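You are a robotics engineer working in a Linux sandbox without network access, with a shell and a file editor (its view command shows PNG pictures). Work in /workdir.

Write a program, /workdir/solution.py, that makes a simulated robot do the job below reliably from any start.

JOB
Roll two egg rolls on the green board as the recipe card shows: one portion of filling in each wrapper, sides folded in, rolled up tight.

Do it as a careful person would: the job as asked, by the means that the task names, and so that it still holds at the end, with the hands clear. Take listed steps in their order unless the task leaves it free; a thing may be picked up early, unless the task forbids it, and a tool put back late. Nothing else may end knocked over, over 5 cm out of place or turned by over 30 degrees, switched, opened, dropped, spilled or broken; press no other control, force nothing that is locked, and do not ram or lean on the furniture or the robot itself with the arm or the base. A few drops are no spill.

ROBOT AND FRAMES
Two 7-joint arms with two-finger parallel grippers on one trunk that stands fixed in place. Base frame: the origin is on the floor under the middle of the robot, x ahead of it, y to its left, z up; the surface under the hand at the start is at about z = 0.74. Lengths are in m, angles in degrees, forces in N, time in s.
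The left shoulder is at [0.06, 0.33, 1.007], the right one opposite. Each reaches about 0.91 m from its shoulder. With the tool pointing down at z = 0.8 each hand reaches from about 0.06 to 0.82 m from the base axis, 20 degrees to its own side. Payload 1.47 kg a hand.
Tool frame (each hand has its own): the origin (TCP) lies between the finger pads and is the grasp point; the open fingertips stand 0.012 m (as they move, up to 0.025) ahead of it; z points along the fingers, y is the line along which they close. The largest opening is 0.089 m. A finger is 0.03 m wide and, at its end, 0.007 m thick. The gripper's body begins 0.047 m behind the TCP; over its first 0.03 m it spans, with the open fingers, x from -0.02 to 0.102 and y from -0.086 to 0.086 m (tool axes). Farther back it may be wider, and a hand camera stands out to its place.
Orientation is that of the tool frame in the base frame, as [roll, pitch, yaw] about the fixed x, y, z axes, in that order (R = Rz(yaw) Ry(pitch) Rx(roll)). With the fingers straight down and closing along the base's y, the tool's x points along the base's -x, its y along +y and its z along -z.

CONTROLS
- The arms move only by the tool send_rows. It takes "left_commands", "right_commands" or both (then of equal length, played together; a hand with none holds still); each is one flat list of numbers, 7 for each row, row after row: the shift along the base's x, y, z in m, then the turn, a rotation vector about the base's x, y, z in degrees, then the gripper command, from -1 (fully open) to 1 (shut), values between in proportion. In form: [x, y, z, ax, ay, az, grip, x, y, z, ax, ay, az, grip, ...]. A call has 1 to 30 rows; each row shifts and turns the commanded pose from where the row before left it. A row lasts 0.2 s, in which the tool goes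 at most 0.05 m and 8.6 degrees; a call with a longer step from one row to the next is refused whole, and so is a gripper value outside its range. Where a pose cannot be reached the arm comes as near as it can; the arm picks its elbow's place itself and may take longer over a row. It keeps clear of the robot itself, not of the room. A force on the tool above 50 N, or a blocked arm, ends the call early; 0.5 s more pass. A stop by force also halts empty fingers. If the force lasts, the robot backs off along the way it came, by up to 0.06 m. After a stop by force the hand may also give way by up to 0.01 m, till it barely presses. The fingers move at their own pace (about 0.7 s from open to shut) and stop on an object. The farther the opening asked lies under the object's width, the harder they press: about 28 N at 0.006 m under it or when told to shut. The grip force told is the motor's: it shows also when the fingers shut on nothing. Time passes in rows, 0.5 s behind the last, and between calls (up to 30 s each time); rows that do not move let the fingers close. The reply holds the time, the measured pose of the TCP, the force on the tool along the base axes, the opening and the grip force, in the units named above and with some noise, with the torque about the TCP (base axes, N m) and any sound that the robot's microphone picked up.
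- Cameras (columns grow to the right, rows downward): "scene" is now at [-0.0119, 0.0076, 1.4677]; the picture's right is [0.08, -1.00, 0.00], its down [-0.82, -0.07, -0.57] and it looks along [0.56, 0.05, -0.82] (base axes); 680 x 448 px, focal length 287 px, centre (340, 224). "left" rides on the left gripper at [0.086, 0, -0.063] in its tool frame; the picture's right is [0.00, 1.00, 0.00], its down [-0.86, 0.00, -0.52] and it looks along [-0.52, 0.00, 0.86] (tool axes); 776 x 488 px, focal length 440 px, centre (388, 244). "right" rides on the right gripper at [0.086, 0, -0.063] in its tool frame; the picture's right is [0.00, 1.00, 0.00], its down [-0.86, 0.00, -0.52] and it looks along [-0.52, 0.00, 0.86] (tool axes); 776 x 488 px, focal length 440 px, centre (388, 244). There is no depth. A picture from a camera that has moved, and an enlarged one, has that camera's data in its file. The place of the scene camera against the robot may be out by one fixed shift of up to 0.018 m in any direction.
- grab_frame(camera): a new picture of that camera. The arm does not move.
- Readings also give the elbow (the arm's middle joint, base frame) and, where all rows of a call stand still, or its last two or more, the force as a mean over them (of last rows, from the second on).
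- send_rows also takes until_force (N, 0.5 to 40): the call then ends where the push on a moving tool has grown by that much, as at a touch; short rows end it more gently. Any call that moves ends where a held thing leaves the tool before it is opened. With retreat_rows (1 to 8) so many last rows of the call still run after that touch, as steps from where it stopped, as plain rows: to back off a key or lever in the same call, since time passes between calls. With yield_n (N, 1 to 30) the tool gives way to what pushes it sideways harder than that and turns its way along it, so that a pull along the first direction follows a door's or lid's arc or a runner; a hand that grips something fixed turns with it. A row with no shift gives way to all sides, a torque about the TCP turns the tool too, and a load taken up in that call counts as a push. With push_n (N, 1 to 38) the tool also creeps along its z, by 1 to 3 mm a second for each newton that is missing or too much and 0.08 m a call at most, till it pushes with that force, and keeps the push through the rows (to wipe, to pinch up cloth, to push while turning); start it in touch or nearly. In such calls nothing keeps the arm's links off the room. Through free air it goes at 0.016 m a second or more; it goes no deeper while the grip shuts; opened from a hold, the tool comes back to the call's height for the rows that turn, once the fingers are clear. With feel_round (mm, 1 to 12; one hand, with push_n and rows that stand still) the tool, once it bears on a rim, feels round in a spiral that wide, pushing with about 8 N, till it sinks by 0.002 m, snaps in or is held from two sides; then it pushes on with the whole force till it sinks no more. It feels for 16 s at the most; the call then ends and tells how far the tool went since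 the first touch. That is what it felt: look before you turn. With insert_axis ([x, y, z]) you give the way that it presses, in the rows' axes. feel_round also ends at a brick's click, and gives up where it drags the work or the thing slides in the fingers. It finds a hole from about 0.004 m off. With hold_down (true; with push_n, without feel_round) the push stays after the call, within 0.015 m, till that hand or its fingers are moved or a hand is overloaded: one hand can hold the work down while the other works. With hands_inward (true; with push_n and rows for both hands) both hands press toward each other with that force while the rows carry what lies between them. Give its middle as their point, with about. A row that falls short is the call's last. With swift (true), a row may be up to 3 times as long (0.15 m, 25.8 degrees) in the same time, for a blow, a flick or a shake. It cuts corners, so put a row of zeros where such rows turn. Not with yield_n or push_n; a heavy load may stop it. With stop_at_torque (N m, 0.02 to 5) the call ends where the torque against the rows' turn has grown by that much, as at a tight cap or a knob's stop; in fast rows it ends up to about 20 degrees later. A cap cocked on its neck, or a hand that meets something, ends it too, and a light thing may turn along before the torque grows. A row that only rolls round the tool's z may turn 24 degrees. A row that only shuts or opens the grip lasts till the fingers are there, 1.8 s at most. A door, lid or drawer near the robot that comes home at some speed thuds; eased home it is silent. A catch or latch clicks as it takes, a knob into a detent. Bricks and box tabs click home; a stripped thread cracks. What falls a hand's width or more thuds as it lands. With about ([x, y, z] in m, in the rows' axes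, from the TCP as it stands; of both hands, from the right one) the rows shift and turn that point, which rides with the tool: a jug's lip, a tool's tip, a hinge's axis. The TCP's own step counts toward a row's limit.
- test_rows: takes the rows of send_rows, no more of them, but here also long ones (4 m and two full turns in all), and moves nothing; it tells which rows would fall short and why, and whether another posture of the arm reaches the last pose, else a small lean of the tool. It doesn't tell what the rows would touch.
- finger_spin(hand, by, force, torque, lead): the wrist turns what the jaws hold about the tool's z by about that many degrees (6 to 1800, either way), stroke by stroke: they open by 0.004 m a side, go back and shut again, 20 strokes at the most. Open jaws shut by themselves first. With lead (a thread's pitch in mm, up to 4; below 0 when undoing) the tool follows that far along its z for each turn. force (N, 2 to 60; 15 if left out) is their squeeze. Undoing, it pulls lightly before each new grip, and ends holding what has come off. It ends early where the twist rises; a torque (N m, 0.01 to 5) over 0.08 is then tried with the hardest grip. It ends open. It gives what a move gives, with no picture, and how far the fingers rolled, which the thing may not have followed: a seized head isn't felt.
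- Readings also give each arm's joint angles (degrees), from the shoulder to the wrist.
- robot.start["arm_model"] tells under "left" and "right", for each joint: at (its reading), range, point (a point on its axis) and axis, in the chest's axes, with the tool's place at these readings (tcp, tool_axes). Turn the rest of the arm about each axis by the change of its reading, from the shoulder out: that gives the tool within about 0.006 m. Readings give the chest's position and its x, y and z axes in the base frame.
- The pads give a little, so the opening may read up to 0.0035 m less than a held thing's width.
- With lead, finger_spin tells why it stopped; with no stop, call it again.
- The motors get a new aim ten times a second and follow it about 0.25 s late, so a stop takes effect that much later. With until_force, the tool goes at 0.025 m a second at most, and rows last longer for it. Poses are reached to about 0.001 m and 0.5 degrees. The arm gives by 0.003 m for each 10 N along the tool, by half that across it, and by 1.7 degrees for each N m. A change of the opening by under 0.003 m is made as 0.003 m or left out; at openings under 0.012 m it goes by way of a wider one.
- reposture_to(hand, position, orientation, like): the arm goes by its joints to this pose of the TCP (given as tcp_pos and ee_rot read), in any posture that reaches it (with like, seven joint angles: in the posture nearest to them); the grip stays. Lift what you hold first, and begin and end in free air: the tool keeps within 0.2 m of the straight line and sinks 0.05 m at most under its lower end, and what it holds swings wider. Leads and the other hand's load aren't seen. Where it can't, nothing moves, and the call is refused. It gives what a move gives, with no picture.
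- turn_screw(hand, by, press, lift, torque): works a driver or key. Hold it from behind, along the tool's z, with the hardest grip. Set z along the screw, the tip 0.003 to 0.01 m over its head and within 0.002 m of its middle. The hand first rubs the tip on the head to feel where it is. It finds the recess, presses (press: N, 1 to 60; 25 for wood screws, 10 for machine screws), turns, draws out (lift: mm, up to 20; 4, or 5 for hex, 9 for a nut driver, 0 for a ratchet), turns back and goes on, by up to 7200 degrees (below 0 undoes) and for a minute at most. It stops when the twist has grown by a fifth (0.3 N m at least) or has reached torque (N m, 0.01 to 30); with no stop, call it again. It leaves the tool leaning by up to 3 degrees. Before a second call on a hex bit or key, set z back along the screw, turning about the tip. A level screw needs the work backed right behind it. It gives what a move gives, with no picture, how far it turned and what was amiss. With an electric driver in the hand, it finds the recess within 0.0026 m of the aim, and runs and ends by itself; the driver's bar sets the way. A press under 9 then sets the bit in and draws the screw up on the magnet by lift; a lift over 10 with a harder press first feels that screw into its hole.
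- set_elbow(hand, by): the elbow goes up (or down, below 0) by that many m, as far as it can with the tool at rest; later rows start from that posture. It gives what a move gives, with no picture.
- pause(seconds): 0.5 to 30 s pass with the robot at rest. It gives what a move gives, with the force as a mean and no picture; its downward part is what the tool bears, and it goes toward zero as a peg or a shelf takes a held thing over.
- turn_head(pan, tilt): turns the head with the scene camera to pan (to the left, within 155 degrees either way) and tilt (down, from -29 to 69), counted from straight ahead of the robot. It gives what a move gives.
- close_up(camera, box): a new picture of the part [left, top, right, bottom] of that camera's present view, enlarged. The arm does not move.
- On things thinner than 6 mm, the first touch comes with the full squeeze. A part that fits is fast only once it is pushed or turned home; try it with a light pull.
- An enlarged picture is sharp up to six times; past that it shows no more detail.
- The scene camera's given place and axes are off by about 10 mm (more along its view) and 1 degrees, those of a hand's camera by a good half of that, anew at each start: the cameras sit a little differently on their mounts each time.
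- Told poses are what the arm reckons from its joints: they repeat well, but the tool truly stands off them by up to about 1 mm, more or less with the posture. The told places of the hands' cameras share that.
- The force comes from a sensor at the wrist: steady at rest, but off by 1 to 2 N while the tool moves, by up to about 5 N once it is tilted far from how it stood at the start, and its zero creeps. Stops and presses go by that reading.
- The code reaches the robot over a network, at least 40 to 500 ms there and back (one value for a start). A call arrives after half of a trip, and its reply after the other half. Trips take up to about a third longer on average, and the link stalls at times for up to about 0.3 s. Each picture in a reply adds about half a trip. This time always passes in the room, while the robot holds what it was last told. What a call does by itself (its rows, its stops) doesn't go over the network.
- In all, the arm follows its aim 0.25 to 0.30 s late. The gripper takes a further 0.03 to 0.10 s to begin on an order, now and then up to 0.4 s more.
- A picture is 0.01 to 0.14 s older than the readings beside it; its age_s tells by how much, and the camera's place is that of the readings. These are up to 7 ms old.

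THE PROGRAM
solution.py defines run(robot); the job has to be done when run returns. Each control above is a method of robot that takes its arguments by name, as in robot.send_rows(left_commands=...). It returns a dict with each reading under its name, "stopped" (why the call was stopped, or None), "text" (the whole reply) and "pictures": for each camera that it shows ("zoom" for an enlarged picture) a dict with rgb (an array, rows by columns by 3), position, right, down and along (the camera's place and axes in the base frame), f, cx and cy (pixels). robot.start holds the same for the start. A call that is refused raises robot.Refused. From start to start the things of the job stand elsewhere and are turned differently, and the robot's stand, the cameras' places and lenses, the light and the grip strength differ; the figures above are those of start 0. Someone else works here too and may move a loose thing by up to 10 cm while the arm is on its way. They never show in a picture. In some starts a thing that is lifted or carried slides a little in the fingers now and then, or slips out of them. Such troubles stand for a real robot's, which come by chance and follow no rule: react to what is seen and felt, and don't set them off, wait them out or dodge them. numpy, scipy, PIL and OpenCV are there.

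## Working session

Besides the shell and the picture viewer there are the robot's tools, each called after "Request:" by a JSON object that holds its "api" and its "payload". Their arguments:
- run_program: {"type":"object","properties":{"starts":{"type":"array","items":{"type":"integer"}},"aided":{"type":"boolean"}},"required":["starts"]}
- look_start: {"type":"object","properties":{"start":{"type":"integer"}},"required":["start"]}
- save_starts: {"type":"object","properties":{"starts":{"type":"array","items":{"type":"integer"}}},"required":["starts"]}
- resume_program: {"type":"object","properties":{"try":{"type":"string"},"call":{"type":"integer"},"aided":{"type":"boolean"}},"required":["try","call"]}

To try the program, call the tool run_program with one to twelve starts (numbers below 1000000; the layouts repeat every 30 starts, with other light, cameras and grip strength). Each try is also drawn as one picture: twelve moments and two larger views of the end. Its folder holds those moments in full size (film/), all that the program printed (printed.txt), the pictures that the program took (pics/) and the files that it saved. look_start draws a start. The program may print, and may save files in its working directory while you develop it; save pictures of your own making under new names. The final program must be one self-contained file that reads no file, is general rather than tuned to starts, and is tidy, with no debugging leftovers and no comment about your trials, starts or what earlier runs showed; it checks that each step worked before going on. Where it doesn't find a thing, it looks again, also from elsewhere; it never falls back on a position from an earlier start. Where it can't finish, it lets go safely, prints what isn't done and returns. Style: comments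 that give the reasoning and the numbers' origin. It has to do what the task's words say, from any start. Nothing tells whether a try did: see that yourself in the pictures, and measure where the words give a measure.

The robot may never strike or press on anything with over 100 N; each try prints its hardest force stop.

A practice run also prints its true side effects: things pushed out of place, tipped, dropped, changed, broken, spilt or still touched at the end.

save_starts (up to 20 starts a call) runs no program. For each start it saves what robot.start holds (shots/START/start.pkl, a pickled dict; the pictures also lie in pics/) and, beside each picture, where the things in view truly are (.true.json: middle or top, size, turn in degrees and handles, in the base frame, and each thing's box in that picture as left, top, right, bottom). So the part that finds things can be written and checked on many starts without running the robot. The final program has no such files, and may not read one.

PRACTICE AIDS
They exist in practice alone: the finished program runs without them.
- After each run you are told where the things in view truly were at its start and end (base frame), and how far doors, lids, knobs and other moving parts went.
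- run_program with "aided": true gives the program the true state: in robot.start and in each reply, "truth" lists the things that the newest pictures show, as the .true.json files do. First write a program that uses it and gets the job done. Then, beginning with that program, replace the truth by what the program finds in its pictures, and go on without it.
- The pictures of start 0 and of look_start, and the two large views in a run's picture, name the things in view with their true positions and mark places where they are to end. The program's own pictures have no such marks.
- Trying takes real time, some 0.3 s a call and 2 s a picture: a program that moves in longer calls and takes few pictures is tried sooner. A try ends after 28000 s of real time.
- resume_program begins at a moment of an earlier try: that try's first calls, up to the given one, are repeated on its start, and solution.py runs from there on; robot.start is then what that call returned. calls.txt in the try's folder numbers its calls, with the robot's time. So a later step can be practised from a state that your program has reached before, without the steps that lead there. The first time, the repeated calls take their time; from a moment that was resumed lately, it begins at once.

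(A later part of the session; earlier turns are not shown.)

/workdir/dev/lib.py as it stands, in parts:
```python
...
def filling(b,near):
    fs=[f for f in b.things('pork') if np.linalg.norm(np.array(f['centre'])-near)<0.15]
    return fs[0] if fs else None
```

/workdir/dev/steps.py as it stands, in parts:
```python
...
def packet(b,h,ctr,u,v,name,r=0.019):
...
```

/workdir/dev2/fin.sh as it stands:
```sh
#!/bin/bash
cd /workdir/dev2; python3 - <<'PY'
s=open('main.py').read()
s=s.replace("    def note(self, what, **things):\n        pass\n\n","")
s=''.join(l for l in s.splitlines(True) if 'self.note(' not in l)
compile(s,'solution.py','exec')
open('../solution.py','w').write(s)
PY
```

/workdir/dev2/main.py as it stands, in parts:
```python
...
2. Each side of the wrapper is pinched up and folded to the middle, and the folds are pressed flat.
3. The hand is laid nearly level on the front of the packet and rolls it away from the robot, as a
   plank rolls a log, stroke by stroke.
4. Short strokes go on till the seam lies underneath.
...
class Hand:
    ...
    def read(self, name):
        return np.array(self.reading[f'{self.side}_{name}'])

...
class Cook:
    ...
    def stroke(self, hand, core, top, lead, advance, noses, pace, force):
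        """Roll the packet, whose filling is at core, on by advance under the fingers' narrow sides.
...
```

```bash
cd /workdir/dev2; sed -n 845,1240p main.py; cat e11.py
```

```text
    def pinch_and_fold(self, hand, edge, side, gap, inside):
        """Fold in a side (1 left, -1 right) whose edge is at that frame, gap from the middle line.

        One finger stands on the wrapper, by inside from the edge, the other on the board beside it. As
        they shut, the wrapper buckles up between them. Tells whether they held it.
        """
        out = side * edge.v
        opening = 0.034
        # Leaning by 2 degrees lifts the inner finger by about the wrapper's thickness.
        angles = np.array([edge.yaw, 0, -side * 2])
        hand.travel(tcp_for(edge.at(v=side * (opening / 2 - inside), z=0.008), angles, opening), angles, opening)
        hand.touch(0.012, 2)
        hand.press(4, rows=2)
        # The hand moves inward as it shuts, so that the inner finger stands still and holds the wrapper.
        hand.press(4, -out * (opening - 0.008) / 2, rows=4, opening=0.008)
        hand.press(4, rows=1, opening=0.0)
        self.note('pinch', hand=hand)
        # A doubled wrapper reads as 0.003, empty fingers as 0.
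        held = hand.read('width') > 0.0015
        if held:
            # The edge goes over in an arc to 0.02 short of the middle line and 0.02 over the board, from
            # where it falls. The arc is lower than the flap is wide, so the wrapper is not lifted.
            start = hand.tip
            across = gap - 0.02 + (start - edge.origin) @ out
            arc, whole = [], 0.8 * np.pi
            for part in np.arange(1, 11) / 10:
                inward = across * (1 - np.cos(part * whole)) / (1 - np.cos(whole))
                tip = start - out * inward + UP * 0.035 * np.sin(part * whole)
                leaning = angles + [0, 0, side * 25 * part]
                arc.append((tcp_for(tip, leaning, 0.01), leaning, 0.0))
            hand.send(hand.steps_through(arc))
            hand.angles = arc[-1][1]
        # Opening just a little and drawing back along the fingers leaves the flap as it lies.
        hand.grip(0.016, 0.016)
        hand.move(hand.pos - 0.04 * hand.rot[:, 2], step=0.014)
        return held

    def fold_side(self, hand, view, index, side):
        """Fold one side till it lies in along its whole length; returns the last view."""
        # Less than 0.017 of wrapper does not buckle; far more leaves a lip that springs back.
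        inside = 0.0205
        for _ in range(6):
            sheet, gaps = side_gaps(view, self.sheets[index], side)
            self.sheets[index] = sheet
            still_open = STATIONS[gaps > FOLDED_HALF + 0.02]
            if len(still_open) < 2:
                return view
            # Held just beyond the filling, the flap comes over both that and the tail.
            u = -0.04 if still_open[0] < -0.055 and still_open[-1] > -0.025 else np.median(still_open)
            beside = np.abs(STATIONS - u) < 0.035
            gap, flare = np.median(gaps[np.abs(STATIONS - u) < 0.015]), slope(STATIONS[beside], gaps[beside])
            edge = sheet.moved(u, side * gap, side * np.degrees(np.arctan(flare)))
            if not self.pinch_and_fold(hand, edge, side, gap, inside):
                inside += 0.002
            view = self.view_sheet(hand, index)
        raise GiveUp('a side would not stay folded in')

    def fold_sides(self, index):
        """Make sure of the filling, fold both sides over it and set the folds; returns the packet."""
        view = self.fill(index)
        hand = self.use(self.nearest_hand(self.sheets[index].origin))
        for side in (-1, 1):
            view = self.fold_side(hand, view, index, side)
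        packet = self.packet_in(view, self.sheets[index].moved(u=-SHEET / 2), SHEET)
        # The flaps stand up over the filling and blur the near end; the far edge is sharp.
        packet.frame, packet.length = packet.frame.moved(u=packet.length - SHEET), SHEET
        # Open folds would be a step for the roll to climb. One finger presses beside each fold, in three
        # places that leave little more than a finger's width between them.
        for u in (0.185, 0.143, 0.1):
            self.press_tail(hand, packet.frame.moved(u, packet.tail_off * u / SHEET), 0.085, 8)
        return packet

    def press_tail(self, hand, spot, opening, force):
        """Set both fingertips on the flat part of a packet. Leaning the hand adds 3 mm of reach a degree."""
        excess = np.linalg.norm((spot.origin - hand.shoulder)[:2]) - REACH
        angles = (spot.yaw, -np.clip(excess / 0.003, 0, 30), 0)
        hand.travel(tcp_for(spot.at(z=0.018), angles, opening), angles, opening, safe_z=CLEAR_Z)
        hand.touch(0.02, 2.5)
        hand.press(force)

    def packet_in(self, view, guess, length):
        packet = Packet(view, guess, length)
        self.note('packet', packet=packet)
        if packet.length > SHEET + 0.03 or abs(packet.frame.yaw - self.board.yaw) > 55:
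            raise GiveUp('the wrapper is out of shape')
        self.packets[self.index] = packet
        return packet

    # -- steps 3 and 4: front edge over, roll; tight, seam down

    def look_at_packet(self, hand, packet):
        """Measure the packet from over its near end, again if that is not where it was thought to be."""
        for _ in range(6):
            guess = packet.frame
            view = self.use(hand).look(guess.at(u=0.015, z=0.25), (guess.yaw, -50, 0))
            self.check_board(view)
            try:
                packet = self.packet_in(view, guess, packet.length)
            except GiveUp:
                # The head sees the whole table, if too coarsely to work by.
                self.note('ask head')
                packet = self.packet_in(self.head_view(0), guess, packet.length)
                continue
            u, v = guess.local(packet.frame.origin)
            # Beyond these bounds the view slants, or a finger may hide a part of the outline.
            if -0.018 < u < 0.05 and abs(v) < 0.03:
                return packet
        raise GiveUp('the wrapper is out of sight')

    def far_corner(self, packet):
        """How far ahead of the board's middle the tail reaches."""
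        return self.board.local(packet.frame.at(packet.length, np.array([-FOLDED_HALF, FOLDED_HALF])))[:, 0].max()

    def overhangs(self, frame):
        """Whether the near end of a packet at frame is so far out that the filling would tilt off the board."""
        near, aside = self.board.local(frame.origin)
        return near < -0.15 or abs(aside) > 0.215

    def cramped(self, packet):
        """Whether the packet hangs over the board's edge, or the next stroke could take the roll over it."""
        return self.overhangs(packet.frame) or self.far_corner(packet) > (0.132 if packet.length > 0.185 else 0.1)

    def strain(self, hand, frame, length):
        """By how far the wrist would leave its free room in rolling a packet up from frame."""
        wrist = frame.at(np.linspace(0, length + 0.04, 4) - WRIST_BEHIND)
        own, other = [np.linalg.norm((wrist - h.shoulder)[:, :2], axis=1) for h in self.hands[::hand.sign]]
        # The elbow folds to 0.28 and stretches to 0.61, and the other shoulder needs 0.22. The wrist's
        # joints stay within their range while the line of rolling passes 0.2 inward of the own shoulder.
        inward = hand.sign * frame.local(hand.shoulder)[1]
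        return max(0.28 - own.min(), own.max() - 0.61, 0.22 - other.min(), 0.2 - inward,
                   3 * (NEAREST_X - frame.origin[0]), 0)

    def lane(self, packet):
        """The hand to roll with, and the nearest place and heading on the board at which it can."""
        # A packet's middle line keeps 0.08 from the board's ends. The right one is rolled first, and keeps
        # off the flat left wrapper; the farther left the board lies, the more room it has to leave.
        room = (-0.18, 0.185 if self.index else np.clip(-0.04 - self.board.origin[1], -0.165, -0.115))
        others = [corner for index, other in self.packets.items() if index != self.index for corner in other.corners()]
        frame, length = packet.frame, packet.length
        # The tail creeps ahead in rolling, so it should end 0.06 short of the board's far edge.
        tails = (min(self.far_corner(packet), 0.08), 0.08, 0.095, 0.11, 0.12)
        choices = []
        for far, v, turn in itertools.product(tails, np.arange(*room, 0.01), range(-30, 31, 3)):
            end = self.board.moved(far - FOLDED_HALF * abs(np.sin(np.radians(turn))), v, turn)
            goal = end.moved(u=-length)
            near, aside = self.board.local(goal.origin)
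            within = near > -0.143 and room[0] - 0.005 < aside < room[1]
            # The gripper is 0.086 wide each way.
            if within and all(abs(goal.local(corner)[1]) > 0.1 for corner in others):
                way = goal.gap_to(frame) + np.linalg.norm(end.origin - frame.at(length))
                # Room for the arm counts most, then room for the tail, then the way to slide.
                cost = way + 0.003 * abs(turn) + 10 * max(far - 0.08, 0)
                choices += [(cost + 20 * self.strain(hand, goal, length), hand, goal) for hand in self.hands]
        if not choices:
            raise GiveUp('there is no room on the board to roll it')
        return min(choices, key=lambda choice: choice[0])[1:]

    def slide(self, packet, goal):
        """Slide the packet to goal by its tail. Pads grip dough better than the board does: 3 N take it along."""
        frame, opening = packet.frame, 0.07
        # The fingers take hold beyond the roll, short of the far edge, and 0.015 within the board.
        holds = np.linspace(0.058, packet.length - 0.012, 30)
        tips = self.board.local(frame.at(holds[:, None], np.array([-0.5, 0.5]) * opening))
        outside = np.maximum(np.abs(tips) - BOARD_HALF + 0.015, 0).max((1, 2))
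        hold = holds[np.argmin(10 * outside + np.abs(holds - 0.1))]
        hand = self.use(self.nearest_hand((frame.at(hold) + goal.at(hold)) / 2))
        self.press_tail(hand, frame.moved(u=hold), opening, 3)
        shift, turn = goal.at(hold) - frame.at(hold), goal.yaw - frame.yaw
        hand.press(3, shift, turn, rows=int(max(np.linalg.norm(shift) / 0.006, abs(turn) / 1.5)) + 1)
        hand.move(hand.pos + 0.03 * UP, step=0.008)
        packet.frame = goal

    def line_up(self, packet):
        """Bring the packet to where a hand can roll it; returns that hand and the packet."""
        for _ in range(4):
            roller, goal = self.lane(packet)
            self.note('lane', hand=roller, frame=goal, length=packet.length)
            self.slide(packet, goal)
            packet = self.look_at_packet(roller, packet)
            if not self.overhangs(packet.frame):
                return roller, packet
        raise GiveUp('the wrapper would not stay on the board')

    def come_down(self, hand, spot, angles, opening, aside=0.0):
        """Bring the fingertips' lower corners down to spot; returns what the force sensor reads in free air.

        With aside, the hand comes down that far to the left of spot, and only then moves in.
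        """
        # The fingers start wide, over the standing flaps, and gather them in on the way.
        beside = Frame(spot, angles[0]).at(v=aside)
        above = np.r_[beside[:2], BOARD_Z + 0.068]
        hand.travel(tcp_for(above, angles, WIDEST, -FINGER_HALF), angles, safe_z=CLEAR_Z)
        # With the hand level the sensor reads some newtons off.
        hand.grip(WIDEST, WIDEST, WIDEST)
        free = hand.read('contact_force')
        self.note('free', hand=hand)
        if aside:
            hand.move(tcp_for(beside, angles, WIDEST, -FINGER_HALF), step=0.006)
        hand.move(tcp_for(spot, angles, opening, -FINGER_HALF), opening=opening, step=0.003 if aside else 0.006)
        return free

    def lay_flaps(self, hand, packet):
        """Press the flaps' front corners onto the lip, which lays the flaps down on the filling.

        Flaps that stand up are not caught under the roll: they stick out at its ends, or let it spring open.
        """
        # A flap that bares the filling to 0.028 from its middle leans outward, and a finger from above would fold
        # it out. That finger sweeps it in from the side, if the other flap lies well under the other finger.
        opening = 0.056
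        right, left = (0, 0) if packet.pink is None else np.abs(np.percentile(packet.pink[:, 1], [3, 97]))
        self.note('bare', right=round(right, 4), left=round(left, 4))
        leaning = max(left, right) > 0.028 and min(left, right) < 0.02
        aside = np.sign(left - right) * (WIDEST - opening) / 2 if leaning else 0.0
        # The tips come down 2.5 mm short of the filling, on the flaps' middles. With the fingers 20 degrees
        # down, the gripper's body stays over the board's level.
        spot = packet.frame.at(packet.core - 0.017, 0, 0.028)
        free = self.come_down(hand, spot, (packet.frame.yaw, -70, 0), opening, aside)
        hand.touch(0.02, 4)
        hand.press(12 + free[2])
        self.note('tuck', height=hand.height, force=hand.read('contact_force') - free)
        hand.move(hand.pos + 0.03 * UP - 0.01 * packet.frame.u, step=0.004)
        return self.look_at_packet(hand, packet)

    def stroke(self, hand, core, top, lead, advance, noses, pace, force):
        """Roll the packet, whose filling is at core, on by advance under the fingers' narrow sides.

        The tips come down to about top, by lead ahead of the filling's middle. noses: how far the
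        fingers point down at the start and at the end. pace: how far the roll goes in a row.
        Returns how far it was rolled, and how far it may have slid on the board meanwhile.
        """
        # The fingers bear near both ends of the filling, so that it rolls straight.
        opening = 0.065

        def pose(rolled):
            # The tip rides round with the roll till the finger's side is tangent, then unwinds from it.
            nose = np.radians(np.interp(rolled, [0, advance], noses))
            angles = np.array([core.yaw, np.degrees(nose) - 90, 0])
            turned = np.arcsin(lead / ROLL_RADIUS) + rolled / ROLL_RADIUS
            contact = min(turned, nose)
            unwound = ROLL_RADIUS * (turned - contact)
            tip = core.at(rolled + ROLL_RADIUS * np.sin(contact) + unwound * np.cos(nose), 0,
                          top + ROLL_RADIUS * (np.cos(contact) - 1) - unwound * np.sin(nose))
            return tcp_for(tip, angles, opening, -FINGER_HALF), angles, opening

        poses = [pose(rolled) for rolled in np.linspace(0, advance, int(advance / pace) + 2)]
        steps = hand.steps_through(poses[1:], poses[0])
        free = self.come_down(hand, core.at(lead, 0, top), poses[0][1], opening)
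        # Tips that sink lower than the filling is high have missed it. Under 0.02 the gripper's body
        # would meet the board.
        hand.touch(hand.height - 0.021, 2.5)
        on_top = hand.height > FILLING_HEIGHT
        if on_top:
            hand.press(force + free[2], rows=2)
        done, sliding, part = 0, False, max(round(0.02 / pace), 4)
        while on_top and done < len(steps):
            self.note('stroke', hand=hand, frame=core, height=hand.height)
            # After each part: dough slides on the board from 0.4 of the load on, an arm that lags is
            # stuck, and tips close to the board have lost the roll.
            push = hand.read('contact_force') - free
            sliding = done > 0 and -push @ core.u > 0.38 * max(push[2], 5)
            stuck = (poses[done][0] - hand.pos) @ core.u > 0.012
            if sliding or stuck or hand.height < (0.01 if done else 0.02):
                self.note('abort', done=done, sliding=sliding)
                break
            hand.push_through(steps[done:done + part], force + free[2])
            done = min(done + part, len(steps))
        self.note('stroke', hand=hand, frame=core, height=hand.height)
        # A slow lift lets the roll settle instead of springing back.
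        hand.angles = poses[done][1]
        hand.move(hand.pos + 0.016 * UP, step=0.002)
        return advance * done / len(steps), 0.015 * sliding

    def next_stroke(self, hand, packet, seam, bias, stalled):
        """The stroke that suits how much is rolled up. seam: how far the far edge is from the near end."""
        frame = packet.frame.moved(u=packet.core + bias)
        # 6 N on each finger make the wrapper hug the filling, and stay under the 7 N that would dent it.
        force = 12
        # Each half turn takes up 0.055 of the length. Under 8 degrees of nose the wrist nears the table;
        # far over 14 the fingers squeeze the filling out backward. The first two strokes go slowly, so
        # that the front edge has time to tuck under. 0.069 is all that the fingers' length allows.
        if packet.length > 0.185:
            return self.stroke(hand, frame, 0.036, -0.002, 0.065, (8, 15), 0.002, force)
        if packet.length > 0.135:
            return self.stroke(hand, frame, 0.048, 0, 0.069, (12, 14), 0.0025, force)
        # The roll stops just past the seam. Any farther, and that would come up behind and open.
        advance = np.clip(seam - packet.core + 0.004, 0.01, 0.069)
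        # A tight roll, which is a short one, has the filling's flat sides. Taken slowly and lightly it creeps
        # along the board instead of tipping over its edge. By now the layers spread a greater load.
        if CLOSED < packet.length < 0.096:
            return self.stroke(hand, frame, 0.048, -0.002, advance, (10, 14), 0.01, 24 if stalled else 19)
        return self.stroke(hand, frame, 0.048, -0.002, advance, (10, 14), 0.005, force)

    def roll_up(self, packet):
        """Roll till no tail is left and the seam is underneath; returns the hand that did it."""
        hand, packet = self.line_up(packet)
        seam, bias, finishing, mishaps = packet.length, 0.0, 0, 0
        flaps_down = stalled = False
        # Three strokes close a roll; the rest are for the seam and for a roll that springs back.
        for _ in range(14):
            try:
                # A packet that nears the board's edge is drawn back while there is enough tail to hold.
                if seam > CLOSED and (self.cramped(packet) or self.strain(hand, packet.frame, packet.length) > 0.07):
                    hand, packet = self.line_up(packet)
                    seam = packet.length
                if packet.length > 0.185 and not flaps_down:
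                    packet, flaps_down = self.lay_flaps(hand, packet), True
                rolled, slid = self.next_stroke(hand, packet, seam, bias, stalled)
            except GiveUp:
                mishaps += 1
                if mishaps > 2:
                    raise
                self.note('mishap')
                rolled, slid = 0, 0
            edge = packet.frame.at(seam)
            finishing += packet.length < CLOSED
            # The roll may stay or spring back, so the camera goes halfway.
            packet.frame, packet.length = packet.frame.moved(u=rolled / 2), packet.length - rolled / 2
            packet = self.look_at_packet(hand, packet)
            # Once the far edge is hidden under the roll, it is taken to lie where it last lay. It may have
            # slid unfelt, but a stroke takes up no more than 0.066.
            before, seam = seam, packet.length
            if packet.length < CLOSED:
                seam = min(max(packet.frame.local(edge)[0] + slid, before - 0.066), packet.length - 0.003)
            self.note('seam', seam=round(seam, 3))
            # Done when the roll rests on its seam, or keeps rocking back onto the strip just before it.
            if seam < packet.length / 2 + 0.014 or (finishing > 2 and packet.length < CLOSED):
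                return hand
            stalled = before - seam < 0.025 and packet.length > CLOSED
            # Fingers set too far back miss the roll or shove it at once; too far ahead, they lose it later.
            bias += 0.012 if rolled == 0 else 0.006 if rolled < 0.03 else -0.003
            bias = np.clip(bias, -0.005, 0.03) if stalled else 0.0
        raise GiveUp('the roll would not close')

    # -- the whole

    def work(self):
        self.find_board([0, 1])
        self.calibrate(self.hands[0], 1)
        self.calibrate(self.hands[1], 0)
        undone, rollers = {}, {}
        # The left wrapper is filled first, as its filling may have to go by way of the right one.
        try:
            self.fill(1)
        except GiveUp as trouble:
            undone[1] = trouble
        for index in sorted({0, 1} - set(undone)):
            self.index = index
            try:
                rollers[index] = self.roll_up(self.fold_sides(index))
            except GiveUp as trouble:
                undone[index] = trouble
        # The first roll has lain unwatched beside the work on the second.
        self.index = 0
        try:
            if 0 in rollers:
                packet = self.look_at_packet(rollers[0], self.packets[0])
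                if packet.length > CLOSED:
                    self.roll_up(packet)
        except GiveUp as trouble:
            undone[0] = trouble
        for index, trouble in undone.items():
            print(f'Not done: the {("right", "left")[index]} roll: {trouble}')

    def clear(self):
        """Let go and take both hands away, the one at work first."""
        for hand in sorted(self.hands, key=lambda hand: hand.pos[2]):
            try:
                hand.park()
            except GiveUp as trouble:
                print(f'Not done: moving clear: {trouble}')


def run(robot):
    cook = Cook(robot)
    try:
        cook.work()
    except GiveUp as trouble:
        print(f'Not done: both rolls: {trouble}')
    finally:
        cook.clear()
DevCook.check_board = lambda s, v: None
def flip(s, hand, packet, top=0.036, lead=-0.002, advance=0.065, n0=8, n1=15, pace=0.002, force=12, o0=0.065, o1=None, part=10, R=ROLL_RADIUS, bias=0.0, watch=0, dip=0.0, f1=None, k0=0.0, k1=0.065):
    core = packet.frame.moved(u=packet.core + bias); part = int(part)
    o1 = o0 if o1 is None else o1; f1 = force if f1 is None else f1
    def pose(rolled):
        nose = np.radians(np.interp(rolled, [0, advance], (n0, n1)))
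        opening = np.interp(rolled, [k0, k1], (o0, o1))
        angles = np.array([core.yaw, np.degrees(nose) - 90, 0])
        turned = np.arcsin(lead / R) + rolled / R
        contact = min(turned, nose)
        unwound = R * (turned - contact)
        tip = core.at(rolled + R * np.sin(contact) + unwound * np.cos(nose), 0, top + R * (np.cos(contact) - 1) - unwound * np.sin(nose) + dip * np.sin(min(turned, np.pi)) ** 2)
        return tcp_for(tip, angles, opening, -FINGER_HALF), angles, opening
    poses = [pose(r) for r in np.linspace(0, advance, int(advance / pace) + 2)]
    steps = hand.steps_through(poses[1:], poses[0])
    free = s.come_down(hand, core.at(lead, 0, top), poses[0][1], o0)
    hand.touch(hand.height - 0.021, 2.5)
    hand.press(force + free[2], rows=2)
    def see(k):
        F = hand.read('contact_force') - free
        T = hand.read('torque') - s.free[1]; out = 'k %2d z %.4f F %.1f %.1f %.1f side %.3f' % (k, hand.height, F @ core.u, F @ core.v, F[2], T @ core.u / max(F[2], 1))
        if watch:
            s.robot.grab_frame(camera=hand.side); s.keep('W%02d' % k)
            t = s.near('pork', hand.pos); w = s.near('wrapper', core.at(0.08))
            if t: out += ' | core %.3f z %.3f tilt %s sk %.0f' % (core.local(np.array(t['centre']))[0], t['centre'][2] - BOARD_Z, t['tilt'], nearest_turn(t['yaw'] + 90 - core.yaw, 0, 180))
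            if t and w: out += ' e %s far %.3f' % (r3([[*(core.local(np.array(c)) - core.local(np.array(t['centre']))), c[2] - t['centre'][2]] for c in w['own_corners'][:2]]), core.local(np.array(w['own_corners'])[2:].mean(0))[0])
        log(out)
    see(0)
    for k in range(0, len(steps), part):
        hand.push_through(steps[k:k + part], np.interp(k, [0, len(steps)], (force, f1)) + free[2]); see(min(k + part, len(steps)))
    hand.angles = poses[-1][1]
    hand.move(hand.pos + 0.016 * UP, step=0.002)
    return advance
def experiment(s, h, p):
    s.watch = False; log('PARAMS', ARGS)
    kw = {x.split('=')[0]: float(x.split('=')[1]) for x in ARGS}
    if 'crease' in kw:
        free = s.come_down(h, p.frame.at(p.core - kw.pop('cb', 0.017), 0, 0.028), (p.frame.yaw, -70, 0), kw.pop('crease'))
        h.touch(0.02, 4)
        h.press(kw.pop('cf', 14) + free[2], rows=10)
        s.note('tuck', height=h.height, force=h.read('contact_force') - free)
        h.move(h.pos + 0.03 * UP - 0.01 * p.frame.u, step=0.004)
        p = s.look_at_packet(h, p)
    rolled = flip(s, h, p, **kw)
    p.frame, p.length = p.frame.moved(u=rolled / 2), p.length - rolled / 2
    p = s.look_at_packet(h, p)
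    def ears():
        w = s.near('wrapper', p.frame.at(p.length / 2))
        log('EARS', r3([[*p.frame.local(np.array(c)), c[2] - BOARD_Z] for c in w['own_corners'][:2]]), 'top %.3f' % (w['top_z'] - BOARD_Z))
    ears()
    s.note = lambda what, **k: None if what in ('stroke', 'free') else DevCook.note(s, what, **k)
    for _ in range(0 if "watch" in kw else 2):
        rolled, _ = s.next_stroke(h, p, p.length, 0, False)
        p.frame, p.length = p.frame.moved(u=rolled / 2), p.length - rolled / 2
        p = s.look_at_packet(h, p); ears()
DevCook.clear = lambda s: None
```

```bash
cd /workdir/dev2; cp main.py main_v12.py; python3 - <<'PY'
s=open('main.py').read()
s=s.replace('''    def stroke(self, hand, core, top, lead, advance, noses, pace, force):
''','''    def stroke(self, hand, core, top, lead, advance, noses, pace, force, opening=0.065):
''')
s=s.replace('''        fingers point down at the start and at the end. pace: how far the roll goes in a row.
        Returns how far it was rolled, and how far it may have slid on the board meanwhile.
        """
        # The fingers bear near both ends of the filling, so that it rolls straight.
        opening = 0.065

        def pose(rolled):''','''        fingers point down at the start and at the end. pace: how far the roll goes in a row. At the
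        usual opening the fingers bear near both ends of the filling, so that it rolls straight.
        Returns how far it was rolled, and how far it may have slid on the board meanwhile.
        """
        def pose(rolled):''')
s=s.replace('''        if packet.length > 0.185:
            return self.stroke(hand, frame, 0.036, -0.002, 0.065, (8, 15), 0.002, force)
''','''        if packet.length > 0.185:
            # The fingers bear on the flaps' middles here, which keeps their corners from springing out.
            return self.stroke(hand, frame, 0.036, 0, 0.065, (8, 15), 0.002, force, opening=0.053)
''')
s=s.replace('''3. The hand is laid nearly level on the front of the packet and rolls it away from the robot, as a
   plank rolls a log, stroke by stroke.''','''3. The hand, held nearly level, lays the flaps down on the filling. It then bears on the front of the
   packet and rolls it away from the robot, as a plank rolls a log, stroke by stroke.''')
open('main.py','w').write(s)
PY
diff main_v12.py main.py; cp main.py main_v13.py; ./fin.sh; python3 undef.py ../solution.py; python3 -m pyflakes ../solution.py; awk 'length>120' ../solution.py; grep -n "note\|truth\|open(" ../solution.py; wc -l ../solution.py
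```

```text
5,6c5,6
< 3. The hand is laid nearly level on the front of the packet and rolls it away from the robot, as a
<    plank rolls a log, stroke by stroke.
---
> 3. The hand, held nearly level, lays the flaps down on the filling. It then bears on the front of the
>    packet and rolls it away from the robot, as a plank rolls a log, stroke by stroke.
1069c1069
<     def stroke(self, hand, core, top, lead, advance, noses, pace, force):
---
>     def stroke(self, hand, core, top, lead, advance, noses, pace, force, opening=0.065):
1073c1073,1074
<         fingers point down at the start and at the end. pace: how far the roll goes in a row.
---
>         fingers point down at the start and at the end. pace: how far the roll goes in a row. At the
>         usual opening the fingers bear near both ends of the filling, so that it rolls straight.
1076,1078d1076
<         # The fingers bear near both ends of the filling, so that it rolls straight.
<         opening = 0.065
< 
1127c1125,1126
<             return self.stroke(hand, frame, 0.036, -0.002, 0.065, (8, 15), 0.002, force)
---
>             # The fingers bear on the flaps' middles here, which keeps their corners from springing out.
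>             return self.stroke(hand, frame, 0.036, 0, 0.065, (8, 15), 0.002, force, opening=0.053)
undefined set()
attrs set()
unused {'_', '__init__', 'run'}
1202 ../solution.py
python3.13: No module named pyflakes
```

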